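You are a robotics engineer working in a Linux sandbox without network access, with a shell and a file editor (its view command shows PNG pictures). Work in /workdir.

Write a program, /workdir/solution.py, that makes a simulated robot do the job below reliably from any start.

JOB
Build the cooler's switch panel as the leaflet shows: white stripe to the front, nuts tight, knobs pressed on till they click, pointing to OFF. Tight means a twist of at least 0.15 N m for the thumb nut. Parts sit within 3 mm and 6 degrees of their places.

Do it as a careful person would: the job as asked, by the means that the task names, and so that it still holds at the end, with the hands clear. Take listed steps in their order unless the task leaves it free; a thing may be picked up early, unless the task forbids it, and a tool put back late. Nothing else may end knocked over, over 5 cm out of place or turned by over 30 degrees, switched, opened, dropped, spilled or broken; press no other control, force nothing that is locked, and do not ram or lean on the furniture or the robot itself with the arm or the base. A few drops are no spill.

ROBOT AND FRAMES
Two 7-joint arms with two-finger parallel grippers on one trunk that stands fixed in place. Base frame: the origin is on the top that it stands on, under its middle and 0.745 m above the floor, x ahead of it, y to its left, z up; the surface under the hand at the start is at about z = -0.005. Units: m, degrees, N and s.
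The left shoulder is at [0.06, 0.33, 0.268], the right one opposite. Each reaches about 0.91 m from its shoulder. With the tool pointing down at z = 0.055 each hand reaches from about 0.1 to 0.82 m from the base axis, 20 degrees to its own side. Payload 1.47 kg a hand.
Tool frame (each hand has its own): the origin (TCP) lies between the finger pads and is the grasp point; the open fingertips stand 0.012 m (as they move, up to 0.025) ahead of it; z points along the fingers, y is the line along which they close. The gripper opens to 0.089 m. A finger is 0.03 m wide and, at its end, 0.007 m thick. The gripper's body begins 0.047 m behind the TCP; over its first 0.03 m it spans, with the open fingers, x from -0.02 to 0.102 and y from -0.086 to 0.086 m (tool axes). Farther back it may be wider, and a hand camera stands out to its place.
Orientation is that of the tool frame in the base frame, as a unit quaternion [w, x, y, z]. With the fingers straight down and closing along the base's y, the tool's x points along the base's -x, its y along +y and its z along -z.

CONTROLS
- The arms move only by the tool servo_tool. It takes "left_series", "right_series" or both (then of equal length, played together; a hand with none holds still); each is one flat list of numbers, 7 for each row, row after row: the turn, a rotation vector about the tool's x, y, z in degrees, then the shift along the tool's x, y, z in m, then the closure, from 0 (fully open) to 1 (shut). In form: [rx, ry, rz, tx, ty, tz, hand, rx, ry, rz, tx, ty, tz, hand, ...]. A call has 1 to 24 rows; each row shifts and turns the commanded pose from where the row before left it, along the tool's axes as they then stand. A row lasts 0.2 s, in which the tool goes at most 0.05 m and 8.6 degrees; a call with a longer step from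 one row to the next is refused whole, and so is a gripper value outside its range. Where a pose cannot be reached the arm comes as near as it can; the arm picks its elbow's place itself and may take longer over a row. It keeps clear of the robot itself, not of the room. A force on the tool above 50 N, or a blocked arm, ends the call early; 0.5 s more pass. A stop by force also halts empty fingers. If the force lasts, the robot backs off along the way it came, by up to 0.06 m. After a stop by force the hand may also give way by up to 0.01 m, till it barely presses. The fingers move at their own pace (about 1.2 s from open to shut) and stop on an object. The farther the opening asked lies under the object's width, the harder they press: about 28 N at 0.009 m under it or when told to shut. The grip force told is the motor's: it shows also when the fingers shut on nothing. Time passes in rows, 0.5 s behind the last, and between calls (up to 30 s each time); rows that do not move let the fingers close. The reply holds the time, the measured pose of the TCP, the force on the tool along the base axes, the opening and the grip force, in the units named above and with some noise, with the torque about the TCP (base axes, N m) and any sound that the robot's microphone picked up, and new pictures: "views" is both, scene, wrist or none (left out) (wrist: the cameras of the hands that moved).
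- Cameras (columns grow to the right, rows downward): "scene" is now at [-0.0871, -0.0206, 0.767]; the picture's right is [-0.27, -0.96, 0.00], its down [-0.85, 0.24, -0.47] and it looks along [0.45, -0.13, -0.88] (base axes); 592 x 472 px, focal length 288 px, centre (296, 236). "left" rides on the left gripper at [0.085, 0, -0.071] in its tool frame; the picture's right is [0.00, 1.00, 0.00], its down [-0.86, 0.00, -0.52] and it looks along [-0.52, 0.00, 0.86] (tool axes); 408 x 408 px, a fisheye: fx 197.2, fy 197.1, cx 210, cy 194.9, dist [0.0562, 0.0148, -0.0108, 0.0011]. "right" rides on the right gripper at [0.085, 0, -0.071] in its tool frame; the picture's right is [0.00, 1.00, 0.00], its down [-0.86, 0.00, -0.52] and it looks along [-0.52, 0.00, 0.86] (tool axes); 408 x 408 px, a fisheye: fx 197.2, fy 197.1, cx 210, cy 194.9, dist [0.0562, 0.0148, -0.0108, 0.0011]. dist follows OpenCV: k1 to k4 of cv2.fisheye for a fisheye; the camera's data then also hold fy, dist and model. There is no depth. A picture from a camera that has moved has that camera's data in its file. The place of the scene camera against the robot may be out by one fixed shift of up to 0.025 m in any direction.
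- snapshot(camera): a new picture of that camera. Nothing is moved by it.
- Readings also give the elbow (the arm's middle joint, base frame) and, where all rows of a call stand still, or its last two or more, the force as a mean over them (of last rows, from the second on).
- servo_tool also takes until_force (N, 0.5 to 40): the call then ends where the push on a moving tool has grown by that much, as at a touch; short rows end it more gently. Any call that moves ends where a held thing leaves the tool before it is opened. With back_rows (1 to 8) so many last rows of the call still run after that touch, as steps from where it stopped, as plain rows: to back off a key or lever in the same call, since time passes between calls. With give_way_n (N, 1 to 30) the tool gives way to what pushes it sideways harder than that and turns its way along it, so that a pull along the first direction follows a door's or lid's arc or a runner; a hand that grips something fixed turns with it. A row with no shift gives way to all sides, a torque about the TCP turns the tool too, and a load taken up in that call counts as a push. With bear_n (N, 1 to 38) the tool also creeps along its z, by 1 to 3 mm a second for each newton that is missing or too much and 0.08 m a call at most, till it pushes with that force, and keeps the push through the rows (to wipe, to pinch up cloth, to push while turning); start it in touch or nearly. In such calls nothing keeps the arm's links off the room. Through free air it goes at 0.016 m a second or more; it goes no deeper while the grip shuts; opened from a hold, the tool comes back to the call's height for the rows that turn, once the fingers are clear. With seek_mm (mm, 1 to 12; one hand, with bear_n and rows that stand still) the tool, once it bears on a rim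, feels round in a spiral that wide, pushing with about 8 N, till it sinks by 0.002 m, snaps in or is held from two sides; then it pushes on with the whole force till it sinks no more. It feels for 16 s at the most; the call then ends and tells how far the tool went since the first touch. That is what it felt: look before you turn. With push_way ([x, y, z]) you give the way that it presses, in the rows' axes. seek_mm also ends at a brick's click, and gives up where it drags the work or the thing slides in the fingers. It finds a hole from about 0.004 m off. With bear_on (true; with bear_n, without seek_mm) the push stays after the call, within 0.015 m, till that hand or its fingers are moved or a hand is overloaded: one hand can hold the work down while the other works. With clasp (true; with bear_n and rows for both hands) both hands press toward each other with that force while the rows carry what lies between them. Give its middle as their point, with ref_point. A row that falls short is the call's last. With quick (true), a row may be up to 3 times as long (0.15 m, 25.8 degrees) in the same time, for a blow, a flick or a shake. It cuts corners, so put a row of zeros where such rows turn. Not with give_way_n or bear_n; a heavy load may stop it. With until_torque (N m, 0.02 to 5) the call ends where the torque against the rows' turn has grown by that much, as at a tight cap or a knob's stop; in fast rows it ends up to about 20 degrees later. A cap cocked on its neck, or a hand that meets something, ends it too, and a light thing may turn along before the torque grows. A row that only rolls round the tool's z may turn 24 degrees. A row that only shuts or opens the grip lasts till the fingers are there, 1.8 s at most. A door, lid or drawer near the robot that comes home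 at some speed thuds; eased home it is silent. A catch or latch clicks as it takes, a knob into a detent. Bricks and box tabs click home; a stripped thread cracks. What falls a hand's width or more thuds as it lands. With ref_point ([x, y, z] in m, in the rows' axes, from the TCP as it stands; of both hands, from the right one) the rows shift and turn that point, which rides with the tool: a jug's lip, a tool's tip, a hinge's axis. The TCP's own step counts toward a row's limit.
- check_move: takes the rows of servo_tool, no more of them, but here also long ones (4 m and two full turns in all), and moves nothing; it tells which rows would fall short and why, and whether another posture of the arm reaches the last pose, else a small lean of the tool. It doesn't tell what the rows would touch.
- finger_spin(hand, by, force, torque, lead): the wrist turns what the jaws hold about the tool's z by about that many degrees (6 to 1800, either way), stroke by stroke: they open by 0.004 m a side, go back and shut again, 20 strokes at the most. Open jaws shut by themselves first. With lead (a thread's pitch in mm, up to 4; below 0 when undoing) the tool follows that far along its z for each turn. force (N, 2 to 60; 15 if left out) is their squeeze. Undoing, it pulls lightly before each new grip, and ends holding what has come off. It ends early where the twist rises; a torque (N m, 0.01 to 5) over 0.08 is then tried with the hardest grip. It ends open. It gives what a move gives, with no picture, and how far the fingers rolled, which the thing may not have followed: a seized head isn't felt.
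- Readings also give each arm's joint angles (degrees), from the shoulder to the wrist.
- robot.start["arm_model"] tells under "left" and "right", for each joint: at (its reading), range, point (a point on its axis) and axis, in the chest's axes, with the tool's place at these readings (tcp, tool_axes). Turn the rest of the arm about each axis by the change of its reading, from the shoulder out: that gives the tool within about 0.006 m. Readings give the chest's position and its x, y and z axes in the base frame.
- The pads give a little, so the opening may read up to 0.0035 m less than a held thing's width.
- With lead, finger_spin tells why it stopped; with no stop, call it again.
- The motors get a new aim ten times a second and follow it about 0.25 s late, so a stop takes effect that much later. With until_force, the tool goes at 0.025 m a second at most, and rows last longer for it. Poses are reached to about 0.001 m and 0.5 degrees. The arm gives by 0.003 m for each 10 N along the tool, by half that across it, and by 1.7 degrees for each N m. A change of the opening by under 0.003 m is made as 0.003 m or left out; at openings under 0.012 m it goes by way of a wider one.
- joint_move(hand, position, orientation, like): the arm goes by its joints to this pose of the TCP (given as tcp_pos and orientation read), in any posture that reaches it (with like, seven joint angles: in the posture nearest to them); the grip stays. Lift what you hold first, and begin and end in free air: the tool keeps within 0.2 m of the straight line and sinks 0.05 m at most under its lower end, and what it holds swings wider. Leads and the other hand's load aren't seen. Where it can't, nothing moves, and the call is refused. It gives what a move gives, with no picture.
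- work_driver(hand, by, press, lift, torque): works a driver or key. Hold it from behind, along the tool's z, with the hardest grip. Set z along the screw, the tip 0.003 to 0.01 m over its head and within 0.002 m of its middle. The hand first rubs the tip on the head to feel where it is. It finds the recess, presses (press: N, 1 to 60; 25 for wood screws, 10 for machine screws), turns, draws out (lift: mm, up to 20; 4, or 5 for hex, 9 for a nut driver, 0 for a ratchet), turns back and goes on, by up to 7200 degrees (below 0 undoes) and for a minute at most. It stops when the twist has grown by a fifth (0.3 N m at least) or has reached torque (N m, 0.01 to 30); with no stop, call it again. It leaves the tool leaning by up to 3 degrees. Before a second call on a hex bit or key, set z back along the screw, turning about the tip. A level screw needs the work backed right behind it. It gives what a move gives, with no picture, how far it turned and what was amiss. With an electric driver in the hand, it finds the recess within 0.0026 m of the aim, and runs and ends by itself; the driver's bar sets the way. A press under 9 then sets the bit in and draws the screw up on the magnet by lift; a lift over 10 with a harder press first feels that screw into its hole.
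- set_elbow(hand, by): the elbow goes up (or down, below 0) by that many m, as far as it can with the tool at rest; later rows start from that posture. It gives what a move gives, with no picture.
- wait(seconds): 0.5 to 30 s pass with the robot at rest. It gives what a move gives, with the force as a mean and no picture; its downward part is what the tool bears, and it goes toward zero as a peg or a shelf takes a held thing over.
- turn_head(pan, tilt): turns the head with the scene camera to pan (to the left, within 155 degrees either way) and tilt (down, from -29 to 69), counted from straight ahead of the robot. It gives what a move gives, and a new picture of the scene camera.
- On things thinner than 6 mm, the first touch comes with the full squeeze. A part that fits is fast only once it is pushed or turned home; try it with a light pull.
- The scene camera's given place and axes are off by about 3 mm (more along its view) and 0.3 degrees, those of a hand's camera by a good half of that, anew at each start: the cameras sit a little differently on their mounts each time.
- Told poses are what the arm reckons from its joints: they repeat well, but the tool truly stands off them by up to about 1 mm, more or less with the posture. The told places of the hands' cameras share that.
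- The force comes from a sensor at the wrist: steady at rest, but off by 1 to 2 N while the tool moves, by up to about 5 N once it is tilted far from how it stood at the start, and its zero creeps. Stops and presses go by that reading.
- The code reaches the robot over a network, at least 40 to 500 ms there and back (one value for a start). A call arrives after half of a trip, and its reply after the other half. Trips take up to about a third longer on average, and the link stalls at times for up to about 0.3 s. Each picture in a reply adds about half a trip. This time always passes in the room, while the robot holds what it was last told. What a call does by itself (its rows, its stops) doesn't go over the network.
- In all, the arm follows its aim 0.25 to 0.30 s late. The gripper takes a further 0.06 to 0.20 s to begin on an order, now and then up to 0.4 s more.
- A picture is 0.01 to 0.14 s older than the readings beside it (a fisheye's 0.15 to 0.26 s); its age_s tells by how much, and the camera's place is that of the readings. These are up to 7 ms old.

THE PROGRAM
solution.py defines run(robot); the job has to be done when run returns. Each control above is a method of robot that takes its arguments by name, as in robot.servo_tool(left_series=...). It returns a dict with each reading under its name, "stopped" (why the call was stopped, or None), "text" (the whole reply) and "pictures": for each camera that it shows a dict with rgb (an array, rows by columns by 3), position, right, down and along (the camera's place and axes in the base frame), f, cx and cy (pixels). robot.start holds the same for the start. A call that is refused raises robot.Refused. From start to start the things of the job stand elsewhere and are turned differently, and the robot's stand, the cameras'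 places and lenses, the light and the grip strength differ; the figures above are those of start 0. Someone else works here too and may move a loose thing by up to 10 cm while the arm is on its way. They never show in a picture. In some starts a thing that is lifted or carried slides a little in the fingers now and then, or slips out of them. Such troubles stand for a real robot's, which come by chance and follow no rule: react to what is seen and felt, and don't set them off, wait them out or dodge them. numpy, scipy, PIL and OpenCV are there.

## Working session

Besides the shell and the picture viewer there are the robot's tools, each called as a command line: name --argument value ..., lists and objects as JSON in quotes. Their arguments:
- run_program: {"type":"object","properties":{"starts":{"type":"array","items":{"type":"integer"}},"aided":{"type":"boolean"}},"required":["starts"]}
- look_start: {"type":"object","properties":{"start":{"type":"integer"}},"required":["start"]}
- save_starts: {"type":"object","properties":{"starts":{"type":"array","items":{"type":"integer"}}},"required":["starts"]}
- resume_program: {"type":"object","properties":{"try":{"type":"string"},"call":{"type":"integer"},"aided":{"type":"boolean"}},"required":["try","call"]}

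Start 0 reads:
time: 0.0
left_tcp_pos: [0.3895, -0.0333, 0.3145]
left_orientation: [-0.001, 0.0, 1.0, 0.0]
left_wrist_force: [0.0, 0.0, 0.0]
left_torque: [0.0, 0.0, 0.0]
left_finger_gap: 0.0889
left_grasp_force: 0.1
left_joint angles: [41.9, 2.2, 6.0, 100.2, -0.1, 77.7, -132.2]
left_elbow: [0.1041, 0.2839, 0.5588]
right_tcp_pos: [0.3946, -0.5051, 0.2904]
right_orientation: [0.0, 0.001, 1.0, 0.0]
right_wrist_force: [0.0, 0.0, 0.0]
right_torque: [0.0, 0.0, 0.0]
right_finger_gap: 0.0889
right_grasp_force: 0.1
right_joint angles: [-62.8, -23.0, 29.7, 126.0, 11.7, 74.5, 141.8]
right_elbow: [0.0499, -0.2539, 0.5562]
chest position: [-0.0002, 0.0, 0.2681]
chest axes: [[1.0, -0.0002, 0.0], [0.0002, 1.0, 0.0], [0.0, 0.0, 1.0]]
head pan, tilt: [-15.8, 62.2]
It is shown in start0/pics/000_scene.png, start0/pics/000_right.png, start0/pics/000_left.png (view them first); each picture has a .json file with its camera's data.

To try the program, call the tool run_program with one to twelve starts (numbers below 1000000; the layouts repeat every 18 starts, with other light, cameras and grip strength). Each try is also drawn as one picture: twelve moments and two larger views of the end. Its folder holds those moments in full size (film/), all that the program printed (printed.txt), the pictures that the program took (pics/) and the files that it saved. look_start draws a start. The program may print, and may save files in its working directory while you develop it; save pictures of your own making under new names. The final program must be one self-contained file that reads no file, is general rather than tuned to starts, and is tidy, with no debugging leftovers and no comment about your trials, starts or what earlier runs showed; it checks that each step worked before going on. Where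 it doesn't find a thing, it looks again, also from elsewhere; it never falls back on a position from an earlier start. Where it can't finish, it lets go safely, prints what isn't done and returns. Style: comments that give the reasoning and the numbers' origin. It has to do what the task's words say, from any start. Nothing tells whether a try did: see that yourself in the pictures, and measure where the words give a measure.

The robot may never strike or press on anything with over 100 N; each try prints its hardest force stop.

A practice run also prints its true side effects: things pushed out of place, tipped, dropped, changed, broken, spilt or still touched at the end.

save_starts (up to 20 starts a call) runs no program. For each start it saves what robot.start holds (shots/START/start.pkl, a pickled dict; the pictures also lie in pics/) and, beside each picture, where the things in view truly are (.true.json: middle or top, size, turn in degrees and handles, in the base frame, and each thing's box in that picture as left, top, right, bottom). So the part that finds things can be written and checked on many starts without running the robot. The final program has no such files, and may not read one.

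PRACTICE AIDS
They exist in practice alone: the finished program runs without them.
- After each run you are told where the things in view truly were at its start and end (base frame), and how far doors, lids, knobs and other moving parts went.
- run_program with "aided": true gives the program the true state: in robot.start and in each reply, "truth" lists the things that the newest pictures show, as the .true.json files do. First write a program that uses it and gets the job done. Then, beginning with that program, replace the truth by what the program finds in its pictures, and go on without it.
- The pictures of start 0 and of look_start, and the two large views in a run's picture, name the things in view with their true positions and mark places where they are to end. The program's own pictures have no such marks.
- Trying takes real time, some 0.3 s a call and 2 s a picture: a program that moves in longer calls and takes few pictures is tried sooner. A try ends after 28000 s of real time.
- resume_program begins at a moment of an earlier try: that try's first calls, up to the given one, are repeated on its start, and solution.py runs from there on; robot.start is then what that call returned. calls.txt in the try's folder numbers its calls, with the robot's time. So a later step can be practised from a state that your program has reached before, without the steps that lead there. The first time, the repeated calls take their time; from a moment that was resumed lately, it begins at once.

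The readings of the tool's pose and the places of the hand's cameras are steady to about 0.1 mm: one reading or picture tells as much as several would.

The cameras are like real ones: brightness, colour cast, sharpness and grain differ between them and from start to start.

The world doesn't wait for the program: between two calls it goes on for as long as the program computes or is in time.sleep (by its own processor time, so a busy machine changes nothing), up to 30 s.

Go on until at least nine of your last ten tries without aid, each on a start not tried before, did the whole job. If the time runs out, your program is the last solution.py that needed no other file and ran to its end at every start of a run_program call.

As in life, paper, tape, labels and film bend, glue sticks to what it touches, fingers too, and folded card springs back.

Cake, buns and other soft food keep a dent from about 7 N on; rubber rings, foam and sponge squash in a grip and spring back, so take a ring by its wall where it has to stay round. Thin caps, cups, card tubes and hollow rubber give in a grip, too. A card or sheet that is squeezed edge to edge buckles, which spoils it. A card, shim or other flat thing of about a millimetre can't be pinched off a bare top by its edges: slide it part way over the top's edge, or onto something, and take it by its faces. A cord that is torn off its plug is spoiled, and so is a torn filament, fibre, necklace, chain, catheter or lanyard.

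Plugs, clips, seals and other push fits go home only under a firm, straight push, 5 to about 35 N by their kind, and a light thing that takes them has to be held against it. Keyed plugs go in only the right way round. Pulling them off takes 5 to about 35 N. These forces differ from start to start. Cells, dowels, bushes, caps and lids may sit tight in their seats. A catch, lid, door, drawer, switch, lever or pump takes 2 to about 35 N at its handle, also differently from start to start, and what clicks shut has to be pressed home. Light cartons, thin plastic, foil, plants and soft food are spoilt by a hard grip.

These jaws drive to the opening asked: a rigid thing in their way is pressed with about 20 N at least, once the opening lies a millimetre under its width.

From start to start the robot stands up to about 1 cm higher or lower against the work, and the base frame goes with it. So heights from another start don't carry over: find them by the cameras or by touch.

```bash
cd /workdir; ls -laR . | head -50; cat start0/pics/*.json; nproc; free -g
```

```text
.:
total 16
drwxr-xr-x  4 agent agent 4096 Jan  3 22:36 .
drwxr-xr-x 22 root  root  4096 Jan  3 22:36 ..
drwxr-xr-x  2 agent agent 4096 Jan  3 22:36 pics
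drwxr-xr-x  3 agent agent 4096 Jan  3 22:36 start0

./pics:
total 8
drwxr-xr-x 2 agent agent 4096 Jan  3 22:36 .
drwxr-xr-x 4 agent agent 4096 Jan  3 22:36 ..

./start0:
total 12
drwxr-xr-x 3 agent agent 4096 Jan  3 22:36 .
drwxr-xr-x 4 agent agent 4096 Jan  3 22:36 ..
drwxr-xr-x 2 agent agent 4096 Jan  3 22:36 pics

./start0/pics:
total 800
drwxr-xr-x 2 agent agent   4096 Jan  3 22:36 .
drwxr-xr-x 3 agent agent   4096 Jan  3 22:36 ..
-rw-r--r-- 1 agent agent    272 Jan  1  1970 000_left.json
-rw-r--r-- 1 agent agent 239100 Jan  1  1970 000_left.png
-rw-r--r-- 1 agent agent    271 Jan  1  1970 000_right.json
-rw-r--r-- 1 agent agent 219998 Jan  1  1970 000_right.png
-rw-r--r-- 1 agent agent    197 Jan  1  1970 000_scene.json
-rw-r--r-- 1 agent agent 335271 Jan  1  1970 000_scene.png
{"position": [0.3046, -0.0322, 0.3851], "right": [0.0003, 1.0, -0.0004], "down": [0.857, -0.0002, 0.5154], "along": [0.5154, -0.0005, -0.857], "f": 197.2, "cx": 210.0, "cy": 194.9, "fy": 197.1, "dist": [0.0562, 0.0148, -0.0108, 0.0011], "model": "fisheye", "age_s": 0.198}{"position": [0.3097, -0.5053, 0.3604], "right": [0.001, 1.0, 0.0009], "down": [0.8554, -0.0012, 0.5181], "along": [0.5181, 0.0002, -0.8554], "f": 197.2, "cx": 210.0, "cy": 194.9, "fy": 197.1, "dist": [0.0562, 0.0148, -0.0108, 0.0011], "model": "fisheye", "age_s": 0.191}{"position": [-0.0871, -0.0206, 0.767], "right": [-0.273, -0.962, 0.0], "down": [-0.8507, 0.2414, -0.467], "along": [0.4492, -0.1275, -0.8843], "f": 287.7, "cx": 296.0, "cy": 236.0, "age_s": 0.025}2
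               total        used        free      shared  buff/cache   available
Mem:               3           0           3           0           0           3
Swap:              0           0           0
```

View /workdir/start0/pics/000_scene.png

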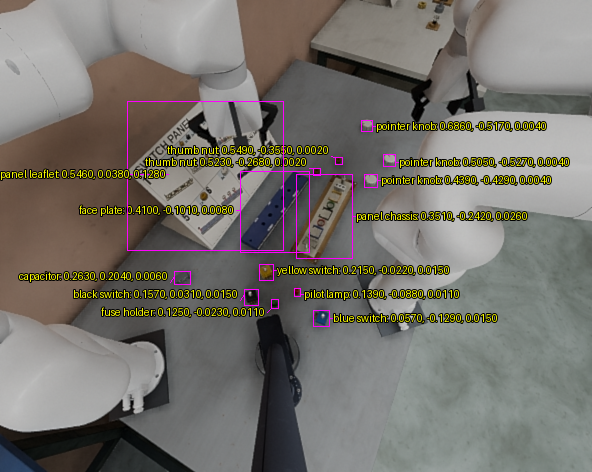

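View /workdir/start0/pics/000_right.png

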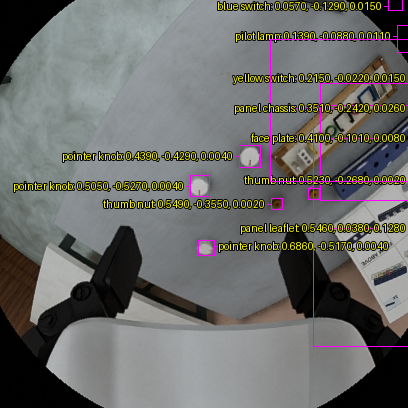

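View /workdir/start0/pics/000_left.png

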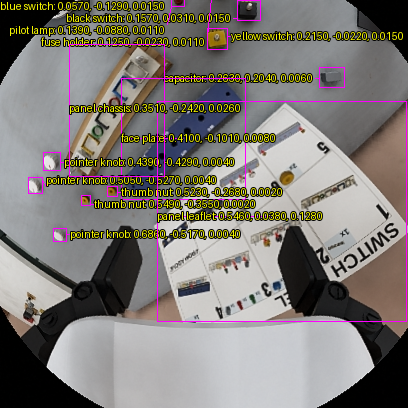

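save_starts --starts '[0,1,2,3,4,5,6,7,8,9,10,11,12,13,14,15,16,17]'

```text
shots/0: start.pkl, pics/000_scene.true.json, pics/000_right.true.json, pics/000_left.true.json
shots/1: start.pkl, pics/000_scene.true.json, pics/000_right.true.json, pics/000_left.true.json
shots/2: start.pkl, pics/000_scene.true.json, pics/000_right.true.json, pics/000_left.true.json
shots/3: start.pkl, pics/000_scene.true.json, pics/000_right.true.json, pics/000_left.true.json
shots/4: start.pkl, pics/000_scene.true.json, pics/000_right.true.json, pics/000_left.true.json
shots/5: start.pkl, pics/000_scene.true.json, pics/000_right.true.json, pics/000_left.true.json
shots/6: start.pkl, pics/000_scene.true.json, pics/000_right.true.json, pics/000_left.true.json
shots/7: start.pkl, pics/000_scene.true.json, pics/000_right.true.json, pics/000_left.true.json
shots/8: start.pkl, pics/000_scene.true.json, pics/000_right.true.json, pics/000_left.true.json
shots/9: start.pkl, pics/000_scene.true.json, pics/000_right.true.json, pics/000_left.true.json
shots/10: start.pkl, pics/000_scene.true.json, pics/000_right.true.json, pics/000_left.true.json
shots/11: start.pkl, pics/000_scene.true.json, pics/000_right.true.json, pics/000_left.true.json
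shots/12: start.pkl, pics/000_scene.true.json, pics/000_right.true.json, pics/000_left.true.json
shots/13: start.pkl, pics/000_scene.true.json, pics/000_right.true.json, pics/000_left.true.json
shots/14: start.pkl, pics/000_scene.true.json, pics/000_right.true.json, pics/000_left.true.json
shots/15: start.pkl, pics/000_scene.true.json, pics/000_right.true.json, pics/000_left.true.json
shots/16: start.pkl, pics/000_scene.true.json, pics/000_right.true.json, pics/000_left.true.json
shots/17: start.pkl, pics/000_scene.true.json, pics/000_right.true.json, pics/000_left.true.json
```

```bash
cd /workdir; ls shots/0 shots/0/pics; cat shots/0/pics/000_scene.true.json; python3 -c "
import pickle
d=pickle.load(open('shots/0/start.pkl','rb'))
for k,v in d.items():
    if k!='pictures': print(k,v)
print({k:{a:(b if a!='rgb' else b.shape) for a,b in v.items()} for k,v in d['pictures'].items()})
"; python3 --version; pip list 2>/dev/null
```

```text
shots/0:
pics
start.pkl

shots/0/pics:
000_left.json
000_left.png
000_left.true.json
000_right.json
000_right.png
000_right.true.json
000_scene.json
000_scene.png
000_scene.true.json
{"time_s": 0.0, "things": [{"name": "blue switch", "centre": [0.057, -0.129, 0.015], "size": [0.03, 0.034, 0.04], "yaw": -38.0, "tilt": 0, "foot_top_z": [-0.005, 0.035], "box": [313, 310, 329, 326]}, {"name": "black switch", "centre": [0.157, 0.031, 0.015], "size": [0.03, 0.034, 0.04], "yaw": 91.0, "tilt": 0, "foot_top_z": [-0.005, 0.035], "box": [244, 289, 258, 305]}, {"name": "yellow switch", "centre": [0.215, -0.022, 0.015], "size": [0.03, 0.034, 0.04], "yaw": 100.0, "tilt": 0, "foot_top_z": [-0.005, 0.035], "box": [259, 264, 273, 280]}, {"name": "capacitor", "centre": [0.263, 0.204, 0.006], "size": [0.018, 0.036, 0.021], "yaw": 14.0, "tilt": 0, "foot_top_z":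 [-0.005, 0.016], "box": [174, 271, 190, 284]}, {"name": "pilot lamp", "centre": [0.139, -0.088, 0.011], "size": [0.016, 0.016, 0.031], "yaw": 14.0, "tilt": 0, "foot_top_z": [-0.005, 0.026], "box": [294, 288, 300, 296]}, {"name": "fuse holder", "centre": [0.125, -0.023, 0.011], "size": [0.018, 0.018, 0.032], "yaw": -141.0, "tilt": 0, "foot_top_z": [-0.005, 0.027], "box": [271, 299, 278, 308]}, {"name": "face plate", "centre": [0.41, -0.101, 0.008], "size": [0.296, 0.058, 0.026], "yaw": -47.0, "tilt": 0, "foot_top_z": [-0.005, 0.021], "box": [240, 171, 309, 252]}, {"name": "thumb nut", "centre": [0.523, -0.268, 0.002], "size": [0.022, 0.022, 0.014], "yaw": 109.0, "tilt": 0, "foot_top_z": [-0.005, 0.009], "box": [313, 168, 320, 175]}, {"name": "thumb nut", "centre": [0.549, -0.355, 0.002], "size": [0.022, 0.022, 0.014], "yaw": 61.0, "tilt": 0, "foot_top_z": [-0.005, 0.009], "box": [335, 157, 342, 164]}, {"name": "pointer knob", "centre": [0.439, -0.429, 0.004], "size": [0.039, 0.039, 0.018], "yaw": -90.0, "tilt": 0, "foot_top_z": [-0.005, 0.013], "box": [364, 174, 377, 187]}, {"name": "pointer knob", "centre": [0.505, -0.527, 0.004], "size": [0.039, 0.039, 0.018], "yaw": -93.0, "tilt": 0, "foot_top_z": [-0.005, 0.013], "box": [383, 154, 395, 166]}, {"name": "pointer knob", "centre": [0.686, -0.517, 0.004], "size": [0.039, 0.039, 0.018], "yaw": -7.0, "tilt": 0, "foot_top_z": [-0.005, 0.013], "box": [361, 120, 372, 131]}, {"name": "panel leaflet", "centre": [0.546, 0.038, 0.128], "size": [0.42, 0.193, 0.265], "yaw": -44.0, "tilt": 0, "foot_top_z": [-0.005, 0.26], "box": [127, 101, 283, 250]}, {"name": "panel chassis", "centre": [0.351, -0.242, 0.026], "size": [0.296, 0.058, 0.049], "yaw": -43.0, "tilt": 0, "foot_top_z": [0.001, 0.05], "box": [296, 174, 352, 258]}]}stopped None
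text time: 0.0
left_tcp_pos: [0.3895, -0.0333, 0.3145]
left_orientation: [-0.001, 0.0, 1.0, 0.0]
left_wrist_force: [0.0, 0.0, 0.0]
left_torque: [0.0, 0.0, 0.0]
left_finger_gap: 0.0889
left_grasp_force: 0.1
left_joint angles: [41.9, 2.2, 6.0, 100.2, -0.1, 77.7, -132.2]
left_elbow: [0.1041, 0.2839, 0.5588]
right_tcp_pos: [0.3946, -0.5051, 0.2904]
right_orientation: [0.0, 0.001, 1.0, 0.0]
right_wrist_force: [0.0, 0.0, 0.0]
right_torque: [0.0, 0.0, 0.0]
right_finger_gap: 0.0889
right_grasp_force: 0.1
right_joint angles: [-62.8, -23.0, 29.7, 126.0, 11.7, 74.5, 141.8]
right_elbow: [0.0499, -0.2539, 0.5562]
chest position: [-0.0002, 0.0, 0.2681]
chest axes: [[1.0, -0.0002, 0.0], [0.0002, 1.0, 0.0], [0.0, 0.0, 1.0]]
head pan, tilt: [-15.8, 62.2]
time 0.0
left_tcp_pos [0.3895, -0.0333, 0.3145]
left_orientation [-0.001, 0.0, 1.0, 0.0]
left_wrist_force [0.0, 0.0, 0.0]
left_torque [0.0, 0.0, 0.0]
left_finger_gap 0.0889
left_grasp_force 0.1
left_joint angles [41.9, 2.2, 6.0, 100.2, -0.1, 77.7, -132.2]
left_elbow [0.1041, 0.2839, 0.5588]
right_tcp_pos [0.3946, -0.5051, 0.2904]
right_orientation [0.0, 0.001, 1.0, 0.0]
right_wrist_force [0.0, 0.0, 0.0]
right_torque [0.0, 0.0, 0.0]
right_finger_gap 0.0889
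right_grasp_force 0.1
right_joint angles [-62.8, -23.0, 29.7, 126.0, 11.7, 74.5, 141.8]
right_elbow [0.0499, -0.2539, 0.5562]
chest position [-0.0002, 0.0, 0.2681]
chest axes [[1.0, -0.0002, 0.0], [0.0002, 1.0, 0.0], [0.0, 0.0, 1.0]]
head pan, tilt [-15.8, 62.2]
arm_model {'left': {'at': [41.85, 2.17, 6.0, 100.17, -0.09, 77.74, -132.16], 'range': [[-175.0, 175.0], [-116.0, 118.0], [-175.0, 175.0], [-3.0, 181.0], [-175.0, 175.0], [-95.0, 178.0], [-175.0, 175.0]], 'point': [[0.06, 0.33, 0.0], [0.06, 0.33, 0.0], [0.0683, 0.3226, 0.2928], [0.1035, 0.2837, 0.2909], [0.3391, 0.0234, 0.2935], [0.3391, 0.0234, 0.2935], [0.3899, -0.033, 0.1964]], 'axis': [[0.0, 0.0, -1.0], [0.6672, 0.7449, 0.0], [-0.0282, 0.0252, -0.9993], [0.7413, 0.6711, -0.004], [-0.655, 0.7248, 0.2135], [0.7416, 0.6709, -0.0023], [0.0025, 0.0007, 1.0]], 'slides': [False, False, False, False, False, False, False], 'tcp': [0.3895, -0.0331, 0.0466], 'tool_axes': [[-1.0, 0.0004, 0.0025], [0.0004, 1.0, -0.0007], [-0.0025, -0.0007, -1.0]]}, 'right': {'at': [-62.81, -23.01, 29.73, 126.04, 11.66, 74.5, 141.83], 'range': [[-175.0, 175.0], [-116.0, 118.0], [-175.0, 175.0], [-3.0, 181.0], [-175.0, 175.0], [-95.0, 178.0], [-175.0, 175.0]], 'point': [[0.06, -0.33, 0.0], [0.06, -0.33, 0.0], [0.0077, -0.2281, 0.2697], [0.05, -0.2536, 0.2875], [0.3349, -0.4581, 0.2692], [0.3349, -0.4581, 0.2692], [0.3946, -0.5051, 0.1722]], 'axis': [[0.0, 0.0, 1.0], [0.8895, 0.4569, 0.0], [-0.1786, 0.3477, 0.9205], [0.5639, 0.8028, -0.1938], [0.757, -0.5963, -0.2672], [0.619, 0.7854, 0.0009], [0.0006, 0.0007, -1.0]], 'slides': [False, False, False, False, False, False, False], 'tcp': [0.3947, -0.505, 0.0224], 'tool_axes': [[-1.0, 0.0012, -0.0006], [0.0012, 1.0, 0.0007], [0.0006, 0.0007, -1.0]]}}
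{'scene': {'position': array([-0.0871, -0.0206,  0.767 ]), 'right': array([-0.273, -0.962,  0.   ]), 'down': array([-0.8507,  0.2414, -0.467 ]), 'along': array([ 0.4492, -0.1275, -0.8843]), 'f': 287.7, 'cx': 296.0, 'cy': 236.0, 'age_s': 0.025, 'rgb': (472, 592, 3)}, 'right': {'position': array([ 0.3097, -0.5053,  0.3604]), 'right': array([1.e-03, 1.e+00, 9.e-04]), 'down': array([ 0.8554, -0.0012,  0.5181]), 'along': array([ 5.181e-01,  2.000e-04, -8.554e-01]), 'f': 197.2, 'cx': 210.0, 'cy': 194.9, 'fy': 197.1, 'dist': array([ 0.0562,  0.0148, -0.0108,  0.0011]), 'model': 'fisheye', 'age_s': 0.191, 'rgb': (408, 408, 3)}, 'left': {'position': array([ 0.3046, -0.0322,  0.3851]), 'right': array([ 3.e-04,  1.e+00, -4.e-04]), 'down': array([ 8.570e-01, -2.000e-04,  5.154e-01]), 'along': array([ 5.154e-01, -5.000e-04, -8.570e-01]), 'f': 197.2, 'cx': 210.0, 'cy': 194.9, 'fy': 197.1, 'dist': array([ 0.0562,  0.0148, -0.0108,  0.0011]), 'model': 'fisheye', 'age_s': 0.198, 'rgb': (408, 408, 3)}}
Python 3.13.15
```

```bash
cd /workdir; python3 -c "
import cv2,scipy,numpy,PIL;print(cv2.__version__,scipy.__version__,numpy.__version__,PIL.__version__)
import pkgutil;print([m.name for m in pkgutil.iter_modules() if 'site-packages' in str(m.module_finder)])"
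which gcc g++ cc
cat > /tmp/a.py <<'E'
import json,pickle,numpy as np,cv2
from PIL import Image
ims=[]
for s in range(18):
    d=pickle.load(open(f'shots/{s}/start.pkl','rb'))
    T={}
    for c in ['scene','left','right']:
        for t in json.load(open(f'shots/{s}/pics/000_{c}.true.json'))['things']:
            T[(t['name'],tuple(t['centre']))]=t
    print('---',s,d['left_tcp_pos'],d['right_tcp_pos'],d['head pan, tilt'],d['pictures']['scene']['position'])
    print('; '.join(f"{t['name']} {t['centre'][0]},{t['centre'][1]} y{t['yaw']:.0f} {'T%s'%t['tilt'] if t['tilt'] else ''}" for t in T.values()), list(T.values())[0]['foot_top_z'])
    print(set((t['name'],tuple(t['size'])) for t in T.values())-S0 if s else '')
    if s==0:S0=set((t['name'],tuple(t['size'])) for t in T.values())
    ims.append(d['pictures']['scene']['rgb'])
for k in range(3):
    Image.fromarray(np.vstack([np.hstack(ims[6*k+3*i:6*k+3*i+3]) for i in range(2)])).save(f'/tmp/m{k}.png')
E
python3 /tmp/a.py
```

```text
4.12.0 1.16.1 2.3.5 12.3.0
['OpenGL', 'PIL', 'absl', 'etils', 'fsspec', 'glfw', 'importlib_resources', 'mujoco', 'numpy', 'scipy', 'typing_extensions', 'zipp']
--- 0 [0.3895, -0.0333, 0.3145] [0.3946, -0.5051, 0.2904] [-15.8, 62.2] [-0.0871 -0.0206  0.767 ]
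blue switch 0.057,-0.129 y-38 ; black switch 0.157,0.031 y91 ; yellow switch 0.215,-0.022 y100 ; capacitor 0.263,0.204 y14 ; pilot lamp 0.139,-0.088 y14 ; fuse holder 0.125,-0.023 y-141 ; face plate 0.41,-0.101 y-47 ; thumb nut 0.523,-0.268 y109 ; thumb nut 0.549,-0.355 y61 ; pointer knob 0.439,-0.429 y-90 ; pointer knob 0.505,-0.527 y-93 ; pointer knob 0.686,-0.517 y-7 ; panel leaflet 0.546,0.038 y-44 ; panel chassis 0.351,-0.242 y-43  [-0.005, 0.035]

--- 1 [0.0684, 0.7306, 0.3129] [0.3868, 0.0602, 0.3046] [45.1, 61.2] [-0.1055  0.0548  0.7683]
blue switch 0.124,0.648 y-55 ; black switch 0.229,0.69 y91 ; yellow switch 0.069,0.541 y40 ; capacitor 0.084,0.443 y104 ; pilot lamp 0.268,0.626 y152 ; fuse holder 0.231,0.738 y112 ; face plate 0.324,0.423 y-89 ; thumb nut 0.318,0.111 y14 ; thumb nut 0.34,0.027 y21 ; pointer knob 0.338,0.2 y-64 ; pointer knob 0.241,0.114 y-104 ; pointer knob 0.18,-0.024 y-67 ; panel leaflet 0.495,0.221 y-88 ; panel chassis 0.224,0.33 y-86  [-0.001, 0.039]
set()
--- 2 [0.5211, 0.0398, 0.275] [0.4108, -0.4781, 0.2996] [-20.4, 62.2] [-0.0889 -0.0264  0.767 ]
blue switch 0.317,-0.023 y-24 ; black switch 0.102,-0.02 y111 ; yellow switch 0.251,-0.09 y142 ; capacitor 0.217,0.027 y-56 ; pilot lamp 0.477,-0.074 y146 ; fuse holder 0.062,0.082 y163 ; face plate 0.455,-0.193 y-51 ; thumb nut 0.617,-0.29 y-55 ; thumb nut 0.691,-0.326 y13 ; pointer knob 0.565,-0.388 y4 ; pointer knob 0.455,-0.547 y-97 ; pointer knob 0.536,-0.586 y-27 ; panel leaflet 0.575,0.007 y-48 ; panel chassis 0.37,-0.259 y-47  [-0.005, 0.035]
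set()
--- 3 [0.4622, -0.0102, 0.2474] [0.2251, -0.695, 0.3092] [-16.7, 62.8] [-0.0883 -0.0214  0.7661]
blue switch 0.194,-0.023 y48 ; black switch 0.076,-0.133 y-100 ; yellow switch 0.207,-0.107 y-114 ; capacitor 0.214,0.064 y65 ; pilot lamp 0.062,0.117 y142 ; fuse holder 0.108,-0.183 y173 ; face plate 0.383,-0.138 y-54 ; thumb nut 0.52,-0.285 y50 ; thumb nut 0.636,-0.382 y13 ; pointer knob 0.576,-0.359 y-48 ; pointer knob 0.429,-0.54 y-61 ; pointer knob 0.603,-0.487 y-61 ; panel leaflet 0.55,-0.024 y-39 ; panel chassis 0.355,-0.258 y-49  [-0.003, 0.037]
set()
--- 4 [0.4626, -0.0078, 0.3389] [0.4333, -0.3518, 0.2802] [-14.3, 61.3] [-0.0853 -0.0191  0.7681]
blue switch 0.179,0.083 y-139 ; black switch 0.116,0.154 y-136 ; yellow switch 0.21,-0.009 y-131 ; capacitor 0.238,0.066 y-154 ; pilot lamp 0.315,0.007 y-64 ; fuse holder 0.274,0.183 y157 ; face plate 0.42,-0.138 y-30 ; thumb nut 0.568,-0.288 y26 ; thumb nut 0.607,-0.251 y81 ; pointer knob 0.422,-0.395 y-4 ; pointer knob 0.525,-0.431 y-66 ; pointer knob 0.595,-0.492 y-63 ; panel leaflet 0.574,0.027 y-45 ; panel chassis 0.331,-0.209 y-44  [-0.003, 0.037]
set()
--- 5 [0.526, 0.0084, 0.2513] [0.4151, -0.4979, 0.3128] [-21.1, 63.9] [-0.0918 -0.0263  0.7648]
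blue switch 0.226,0.052 y-90 ; black switch 0.052,0.129 y44 ; yellow switch 0.131,-0.166 y58 ; capacitor 0.313,0.038 y8 ; pilot lamp 0.093,-0.089 y-160 ; fuse holder 0.339,-0.153 y-149 ; face plate 0.481,-0.149 y-42 ; thumb nut 0.552,-0.352 y39 ; thumb nut 0.584,-0.304 y38 ; pointer knob 0.393,-0.401 y-11 ; pointer knob 0.464,-0.454 y-76 ; pointer knob 0.629,-0.525 y-66 ; panel leaflet 0.599,-0.014 y-44 ; panel chassis 0.329,-0.227 y-44  [-0.01, 0.03]
set()
--- 6 [0.3457, 0.3994, 0.3381] [0.4614, 0.0311, 0.2704] [15.7, 60.3] [-0.0842  0.0214  0.7695]
blue switch 0.539,0.456 y-131 ; black switch 0.68,0.414 y-121 ; yellow switch 0.456,0.496 y-144 ; capacitor 0.505,0.284 y23 ; pilot lamp 0.435,0.424 y75 ; fuse holder 0.602,0.54 y-54 ; face plate 0.382,0.032 y43 ; thumb nut 0.243,0.01 y-2 ; thumb nut 0.186,-0.062 y-38 ; pointer knob 0.172,0.219 y-100 ; pointer knob 0.163,0.008 y168 ; pointer knob 0.103,-0.024 y-152 ; panel leaflet 0.57,-0.009 y-139 ; panel chassis 0.351,0.242 y-139  [-0.003, 0.037]
set()
--- 7 [0.3897, -0.0383, 0.3071] [0.3608, -0.4888, 0.3356] [0.1, 68.6] [-9.49e-02  1.00e-04  7.59e-01]
blue switch 0.022,-0.089 y-43 ; black switch -0.108,0.018 y-180 ; yellow switch 0.086,-0.118 y-10 ; capacitor 0.319,-0.29 y-122 ; pilot lamp 0.047,0.226 y18 ; fuse holder 0.043,-0.159 y-118 ; face plate 0.368,-0.086 y-27 ; thumb nut 0.5,-0.24 y50 ; thumb nut 0.586,-0.334 y70 ; pointer knob 0.402,-0.337 y19 ; pointer knob 0.51,-0.378 y177 ; pointer knob 0.656,-0.353 y-13 ; panel leaflet 0.542,0.015 y-40 ; panel chassis 0.281,-0.163 y-44  [-0.006, 0.034]
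set()
--- 8 [0.3904, -0.0297, 0.313] [0.0681, -0.7303, 0.2729] [-32.3, 66.3] [-0.1016 -0.0369  0.7618]
blue switch 0.252,0.025 y47 ; black switch 0.055,0.075 y173 ; yellow switch 0.296,-0.095 y-14 ; capacitor 0.235,0.084 y11 ; pilot lamp 0.371,-0.2 y112 ; fuse holder 0.026,-0.238 y-65 ; face plate 0.278,-0.316 y-75 ; thumb nut 0.394,-0.445 y-28 ; thumb nut 0.288,-0.527 y-7 ; pointer knob 0.11,-0.539 y-79 ; pointer knob 0.214,-0.582 y140 ; pointer knob 0.326,-0.623 y-111 ; panel leaflet 0.511,-0.235 y-83  [-0.006, 0.034]
set()
--- 9 [0.1861, 0.7101, 0.2447] [0.463, 0.0076, 0.2483] [33.0, 56.4] [-0.0892  0.046   0.7751]
blue switch 0.366,0.585 y-97 ; black switch 0.432,0.639 y-93 ; yellow switch 0.234,0.47 y-70 ; capacitor 0.26,0.792 y-136 ; pilot lamp 0.466,0.328 y112 ; fuse holder 0.475,0.384 y-177 ; face plate 0.406,0.317 y-96 ; thumb nut 0.459,0.138 y-13 ; thumb nut 0.35,0.005 y-41 ; pointer knob 0.184,0.174 y-81 ; pointer knob 0.108,0.032 y-163 ; pointer knob 0.13,-0.051 y-103 ; panel leaflet 0.606,0.245 y-96 ; panel chassis 0.274,0.278 y-96  [-0.004, 0.036]
set()
--- 10 [0.3501, 0.5207, 0.3289] [0.4621, 0.0179, 0.2543] [29.3, 60.0] [-0.0909  0.0388  0.7699]
blue switch 0.411,0.52 y-122 ; black switch 0.667,0.468 y90 ; yellow switch 0.448,0.461 y12 ; capacitor 0.497,0.328 y-92 ; pilot lamp 0.727,0.302 y130 ; fuse holder 0.795,0.311 y115 ; face plate 0.421,0.12 y54 ; thumb nut 0.253,0.071 y-77 ; thumb nut 0.235,-0.05 y-43 ; pointer knob 0.137,0.184 y-100 ; pointer knob 0.065,0.116 y-164 ; pointer knob 0.151,0.047 y-148 ; panel leaflet 0.583,0.035 y-133 ; panel chassis 0.344,0.258 y-133  [-0.001, 0.039]
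set()
--- 11 [0.4548, -0.0816, 0.2484] [0.3651, -0.5265, 0.3111] [-19.2, 61.5] [-0.0875 -0.0253  0.7678]
blue switch 0.225,-0.033 y67 ; black switch 0.245,0.101 y-34 ; yellow switch 0.275,-0.253 y10 ; capacitor 0.199,-0.214 y-117 ; pilot lamp 0.078,0.064 y119 ; fuse holder 0.153,-0.01 y91 ; face plate 0.461,-0.178 y-54 ; thumb nut 0.563,-0.345 y16 ; thumb nut 0.698,-0.399 y75 ; pointer knob 0.508,-0.41 y9 ; pointer knob 0.629,-0.432 y-90 ; pointer knob 0.51,-0.565 y-96 ; panel leaflet 0.565,0.017 y-44 ; panel chassis 0.377,-0.239 y-47  [-0.004, 0.036]
set()
--- 12 [0.3983, 0.2356, 0.3248] [0.4478, -0.1177, 0.2389] [-8.4, 61.3] [-0.0837 -0.0113  0.7681]
blue switch 0.338,0.291 y-111 ; black switch 0.36,0.351 y-73 ; yellow switch 0.369,0.167 y-92 ; capacitor 0.299,0.224 y23 ; pilot lamp 0.223,0.268 y134 ; fuse holder 0.234,0.185 y6 ; face plate 0.361,-0.056 y-88 ; thumb nut 0.347,-0.266 y10 ; thumb nut 0.308,-0.38 y3 ; pointer knob 0.167,-0.25 y-49 ; pointer knob 0.212,-0.332 y-174 ; pointer knob 0.22,-0.415 y-95 ; panel leaflet 0.547,-0.027 y-90 ; panel chassis 0.214,-0.033 y-92  [-0.009, 0.031]
set()
--- 13 [0.4627, -0.0178, 0.2439] [0.0685, -0.73, 0.3265] [-27.1, 61.7] [-0.0919 -0.0349  0.7676]
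blue switch 0.159,-0.003 y-164 ; black switch 0.309,0.164 y145 ; yellow switch 0.14,-0.185 y-96 ; capacitor 0.291,-0.128 y-91 ; pilot lamp 0.381,-0.363 y102 ; fuse holder 0.401,-0.065 y96 ; face plate 0.325,-0.341 y-90 ; thumb nut 0.376,-0.558 y10 ; thumb nut 0.36,-0.667 y19 ; pointer knob 0.167,-0.479 y-38 ; pointer knob 0.272,-0.583 y-161 ; pointer knob 0.228,-0.703 y-42 ; panel leaflet 0.545,-0.374 y-88 ; panel chassis 0.247,-0.315 y-91  [-0.006, 0.034]
set()
--- 14 [0.4625, -0.0103, 0.3252] [0.348, -0.5384, 0.3423] [-14.2, 63.6] [-0.0888 -0.0181  0.7651]
blue switch 0.095,-0.182 y-44 ; black switch 0.053,0.158 y-156 ; yellow switch 0.187,-0.049 y-41 ; capacitor 0.067,-0.078 y154 ; pilot lamp 0.256,-0.24 y126 ; fuse holder 0.126,0.021 y-122 ; face plate 0.35,-0.123 y-45 ; thumb nut 0.513,-0.233 y23 ; thumb nut 0.596,-0.315 y30 ; pointer knob 0.488,-0.305 y-73 ; pointer knob 0.527,-0.432 y-115 ; pointer knob 0.658,-0.463 y-12 ; panel leaflet 0.565,0.002 y-50 ; panel chassis 0.308,-0.216 y-49  [0.0, 0.04]
set()
--- 15 [0.3839, 0.2585, 0.283] [0.3905, -0.0309, 0.2936] [6.3, 63.5] [-0.0867  0.0081  0.7653]
blue switch 0.359,0.321 y-149 ; black switch 0.185,0.38 y131 ; yellow switch 0.264,0.297 y-127 ; capacitor 0.36,0.229 y-72 ; pilot lamp 0.275,0.408 y-122 ; fuse holder 0.148,0.186 y7 ; face plate 0.409,-0.017 y91 ; thumb nut 0.344,-0.195 y-16 ; thumb nut 0.407,-0.241 y-28 ; pointer knob 0.169,-0.148 y-58 ; pointer knob 0.302,-0.248 y-137 ; pointer knob 0.318,-0.319 y-89 ; panel leaflet 0.585,-0.045 y-95 ; panel chassis 0.289,0.054 y-96  [-0.01, 0.03]
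set()
--- 16 [0.45, 0.4694, 0.2707] [0.4624, 0.0221, 0.2555] [20.5, 62.4] [-0.0894  0.0264  0.7667]
blue switch 0.434,0.509 y-145 ; black switch 0.723,0.473 y-144 ; yellow switch 0.58,0.341 y-151 ; capacitor 0.602,0.264 y-152 ; pilot lamp 0.357,0.407 y60 ; fuse holder 0.457,0.651 y-94 ; face plate 0.439,0.135 y43 ; thumb nut 0.236,0.049 y-31 ; thumb nut 0.232,-0.077 y-8 ; pointer knob 0.114,0.154 y-75 ; pointer knob 0.152,0.015 y-148 ; pointer knob 0.103,-0.057 y-93 ; panel leaflet 0.606,0.037 y-132 ; panel chassis 0.359,0.262 y-132  [-0.004, 0.036]
set()
--- 17 [0.4897, -0.0015, 0.246] [0.0684, -0.7303, 0.3448] [-37.8, 64.6] [-0.1032 -0.0441  0.7638]
blue switch 0.287,-0.109 y-55 ; black switch 0.186,-0.006 y69 ; yellow switch 0.177,-0.137 y148 ; capacitor 0.394,-0.249 y-48 ; pilot lamp 0.367,-0.196 y180 ; fuse holder 0.235,-0.083 y-51 ; face plate 0.295,-0.347 y-93 ; thumb nut 0.38,-0.513 y-38 ; thumb nut 0.382,-0.593 y111 ; pointer knob 0.141,-0.541 y-29 ; pointer knob 0.164,-0.635 y-111 ; pointer knob 0.317,-0.639 y123 ; panel leaflet 0.534,-0.312 y-94  [0.0, 0.04]
set()which: no gcc in (/usr/local/sbin:/usr/local/bin:/usr/sbin:/usr/bin:/sbin:/bin)
which: no g++ in (/usr/local/sbin:/usr/local/bin:/usr/sbin:/usr/bin:/sbin:/bin)
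which: no cc in (/usr/local/sbin:/usr/local/bin:/usr/sbin:/usr/bin:/sbin:/bin)
```

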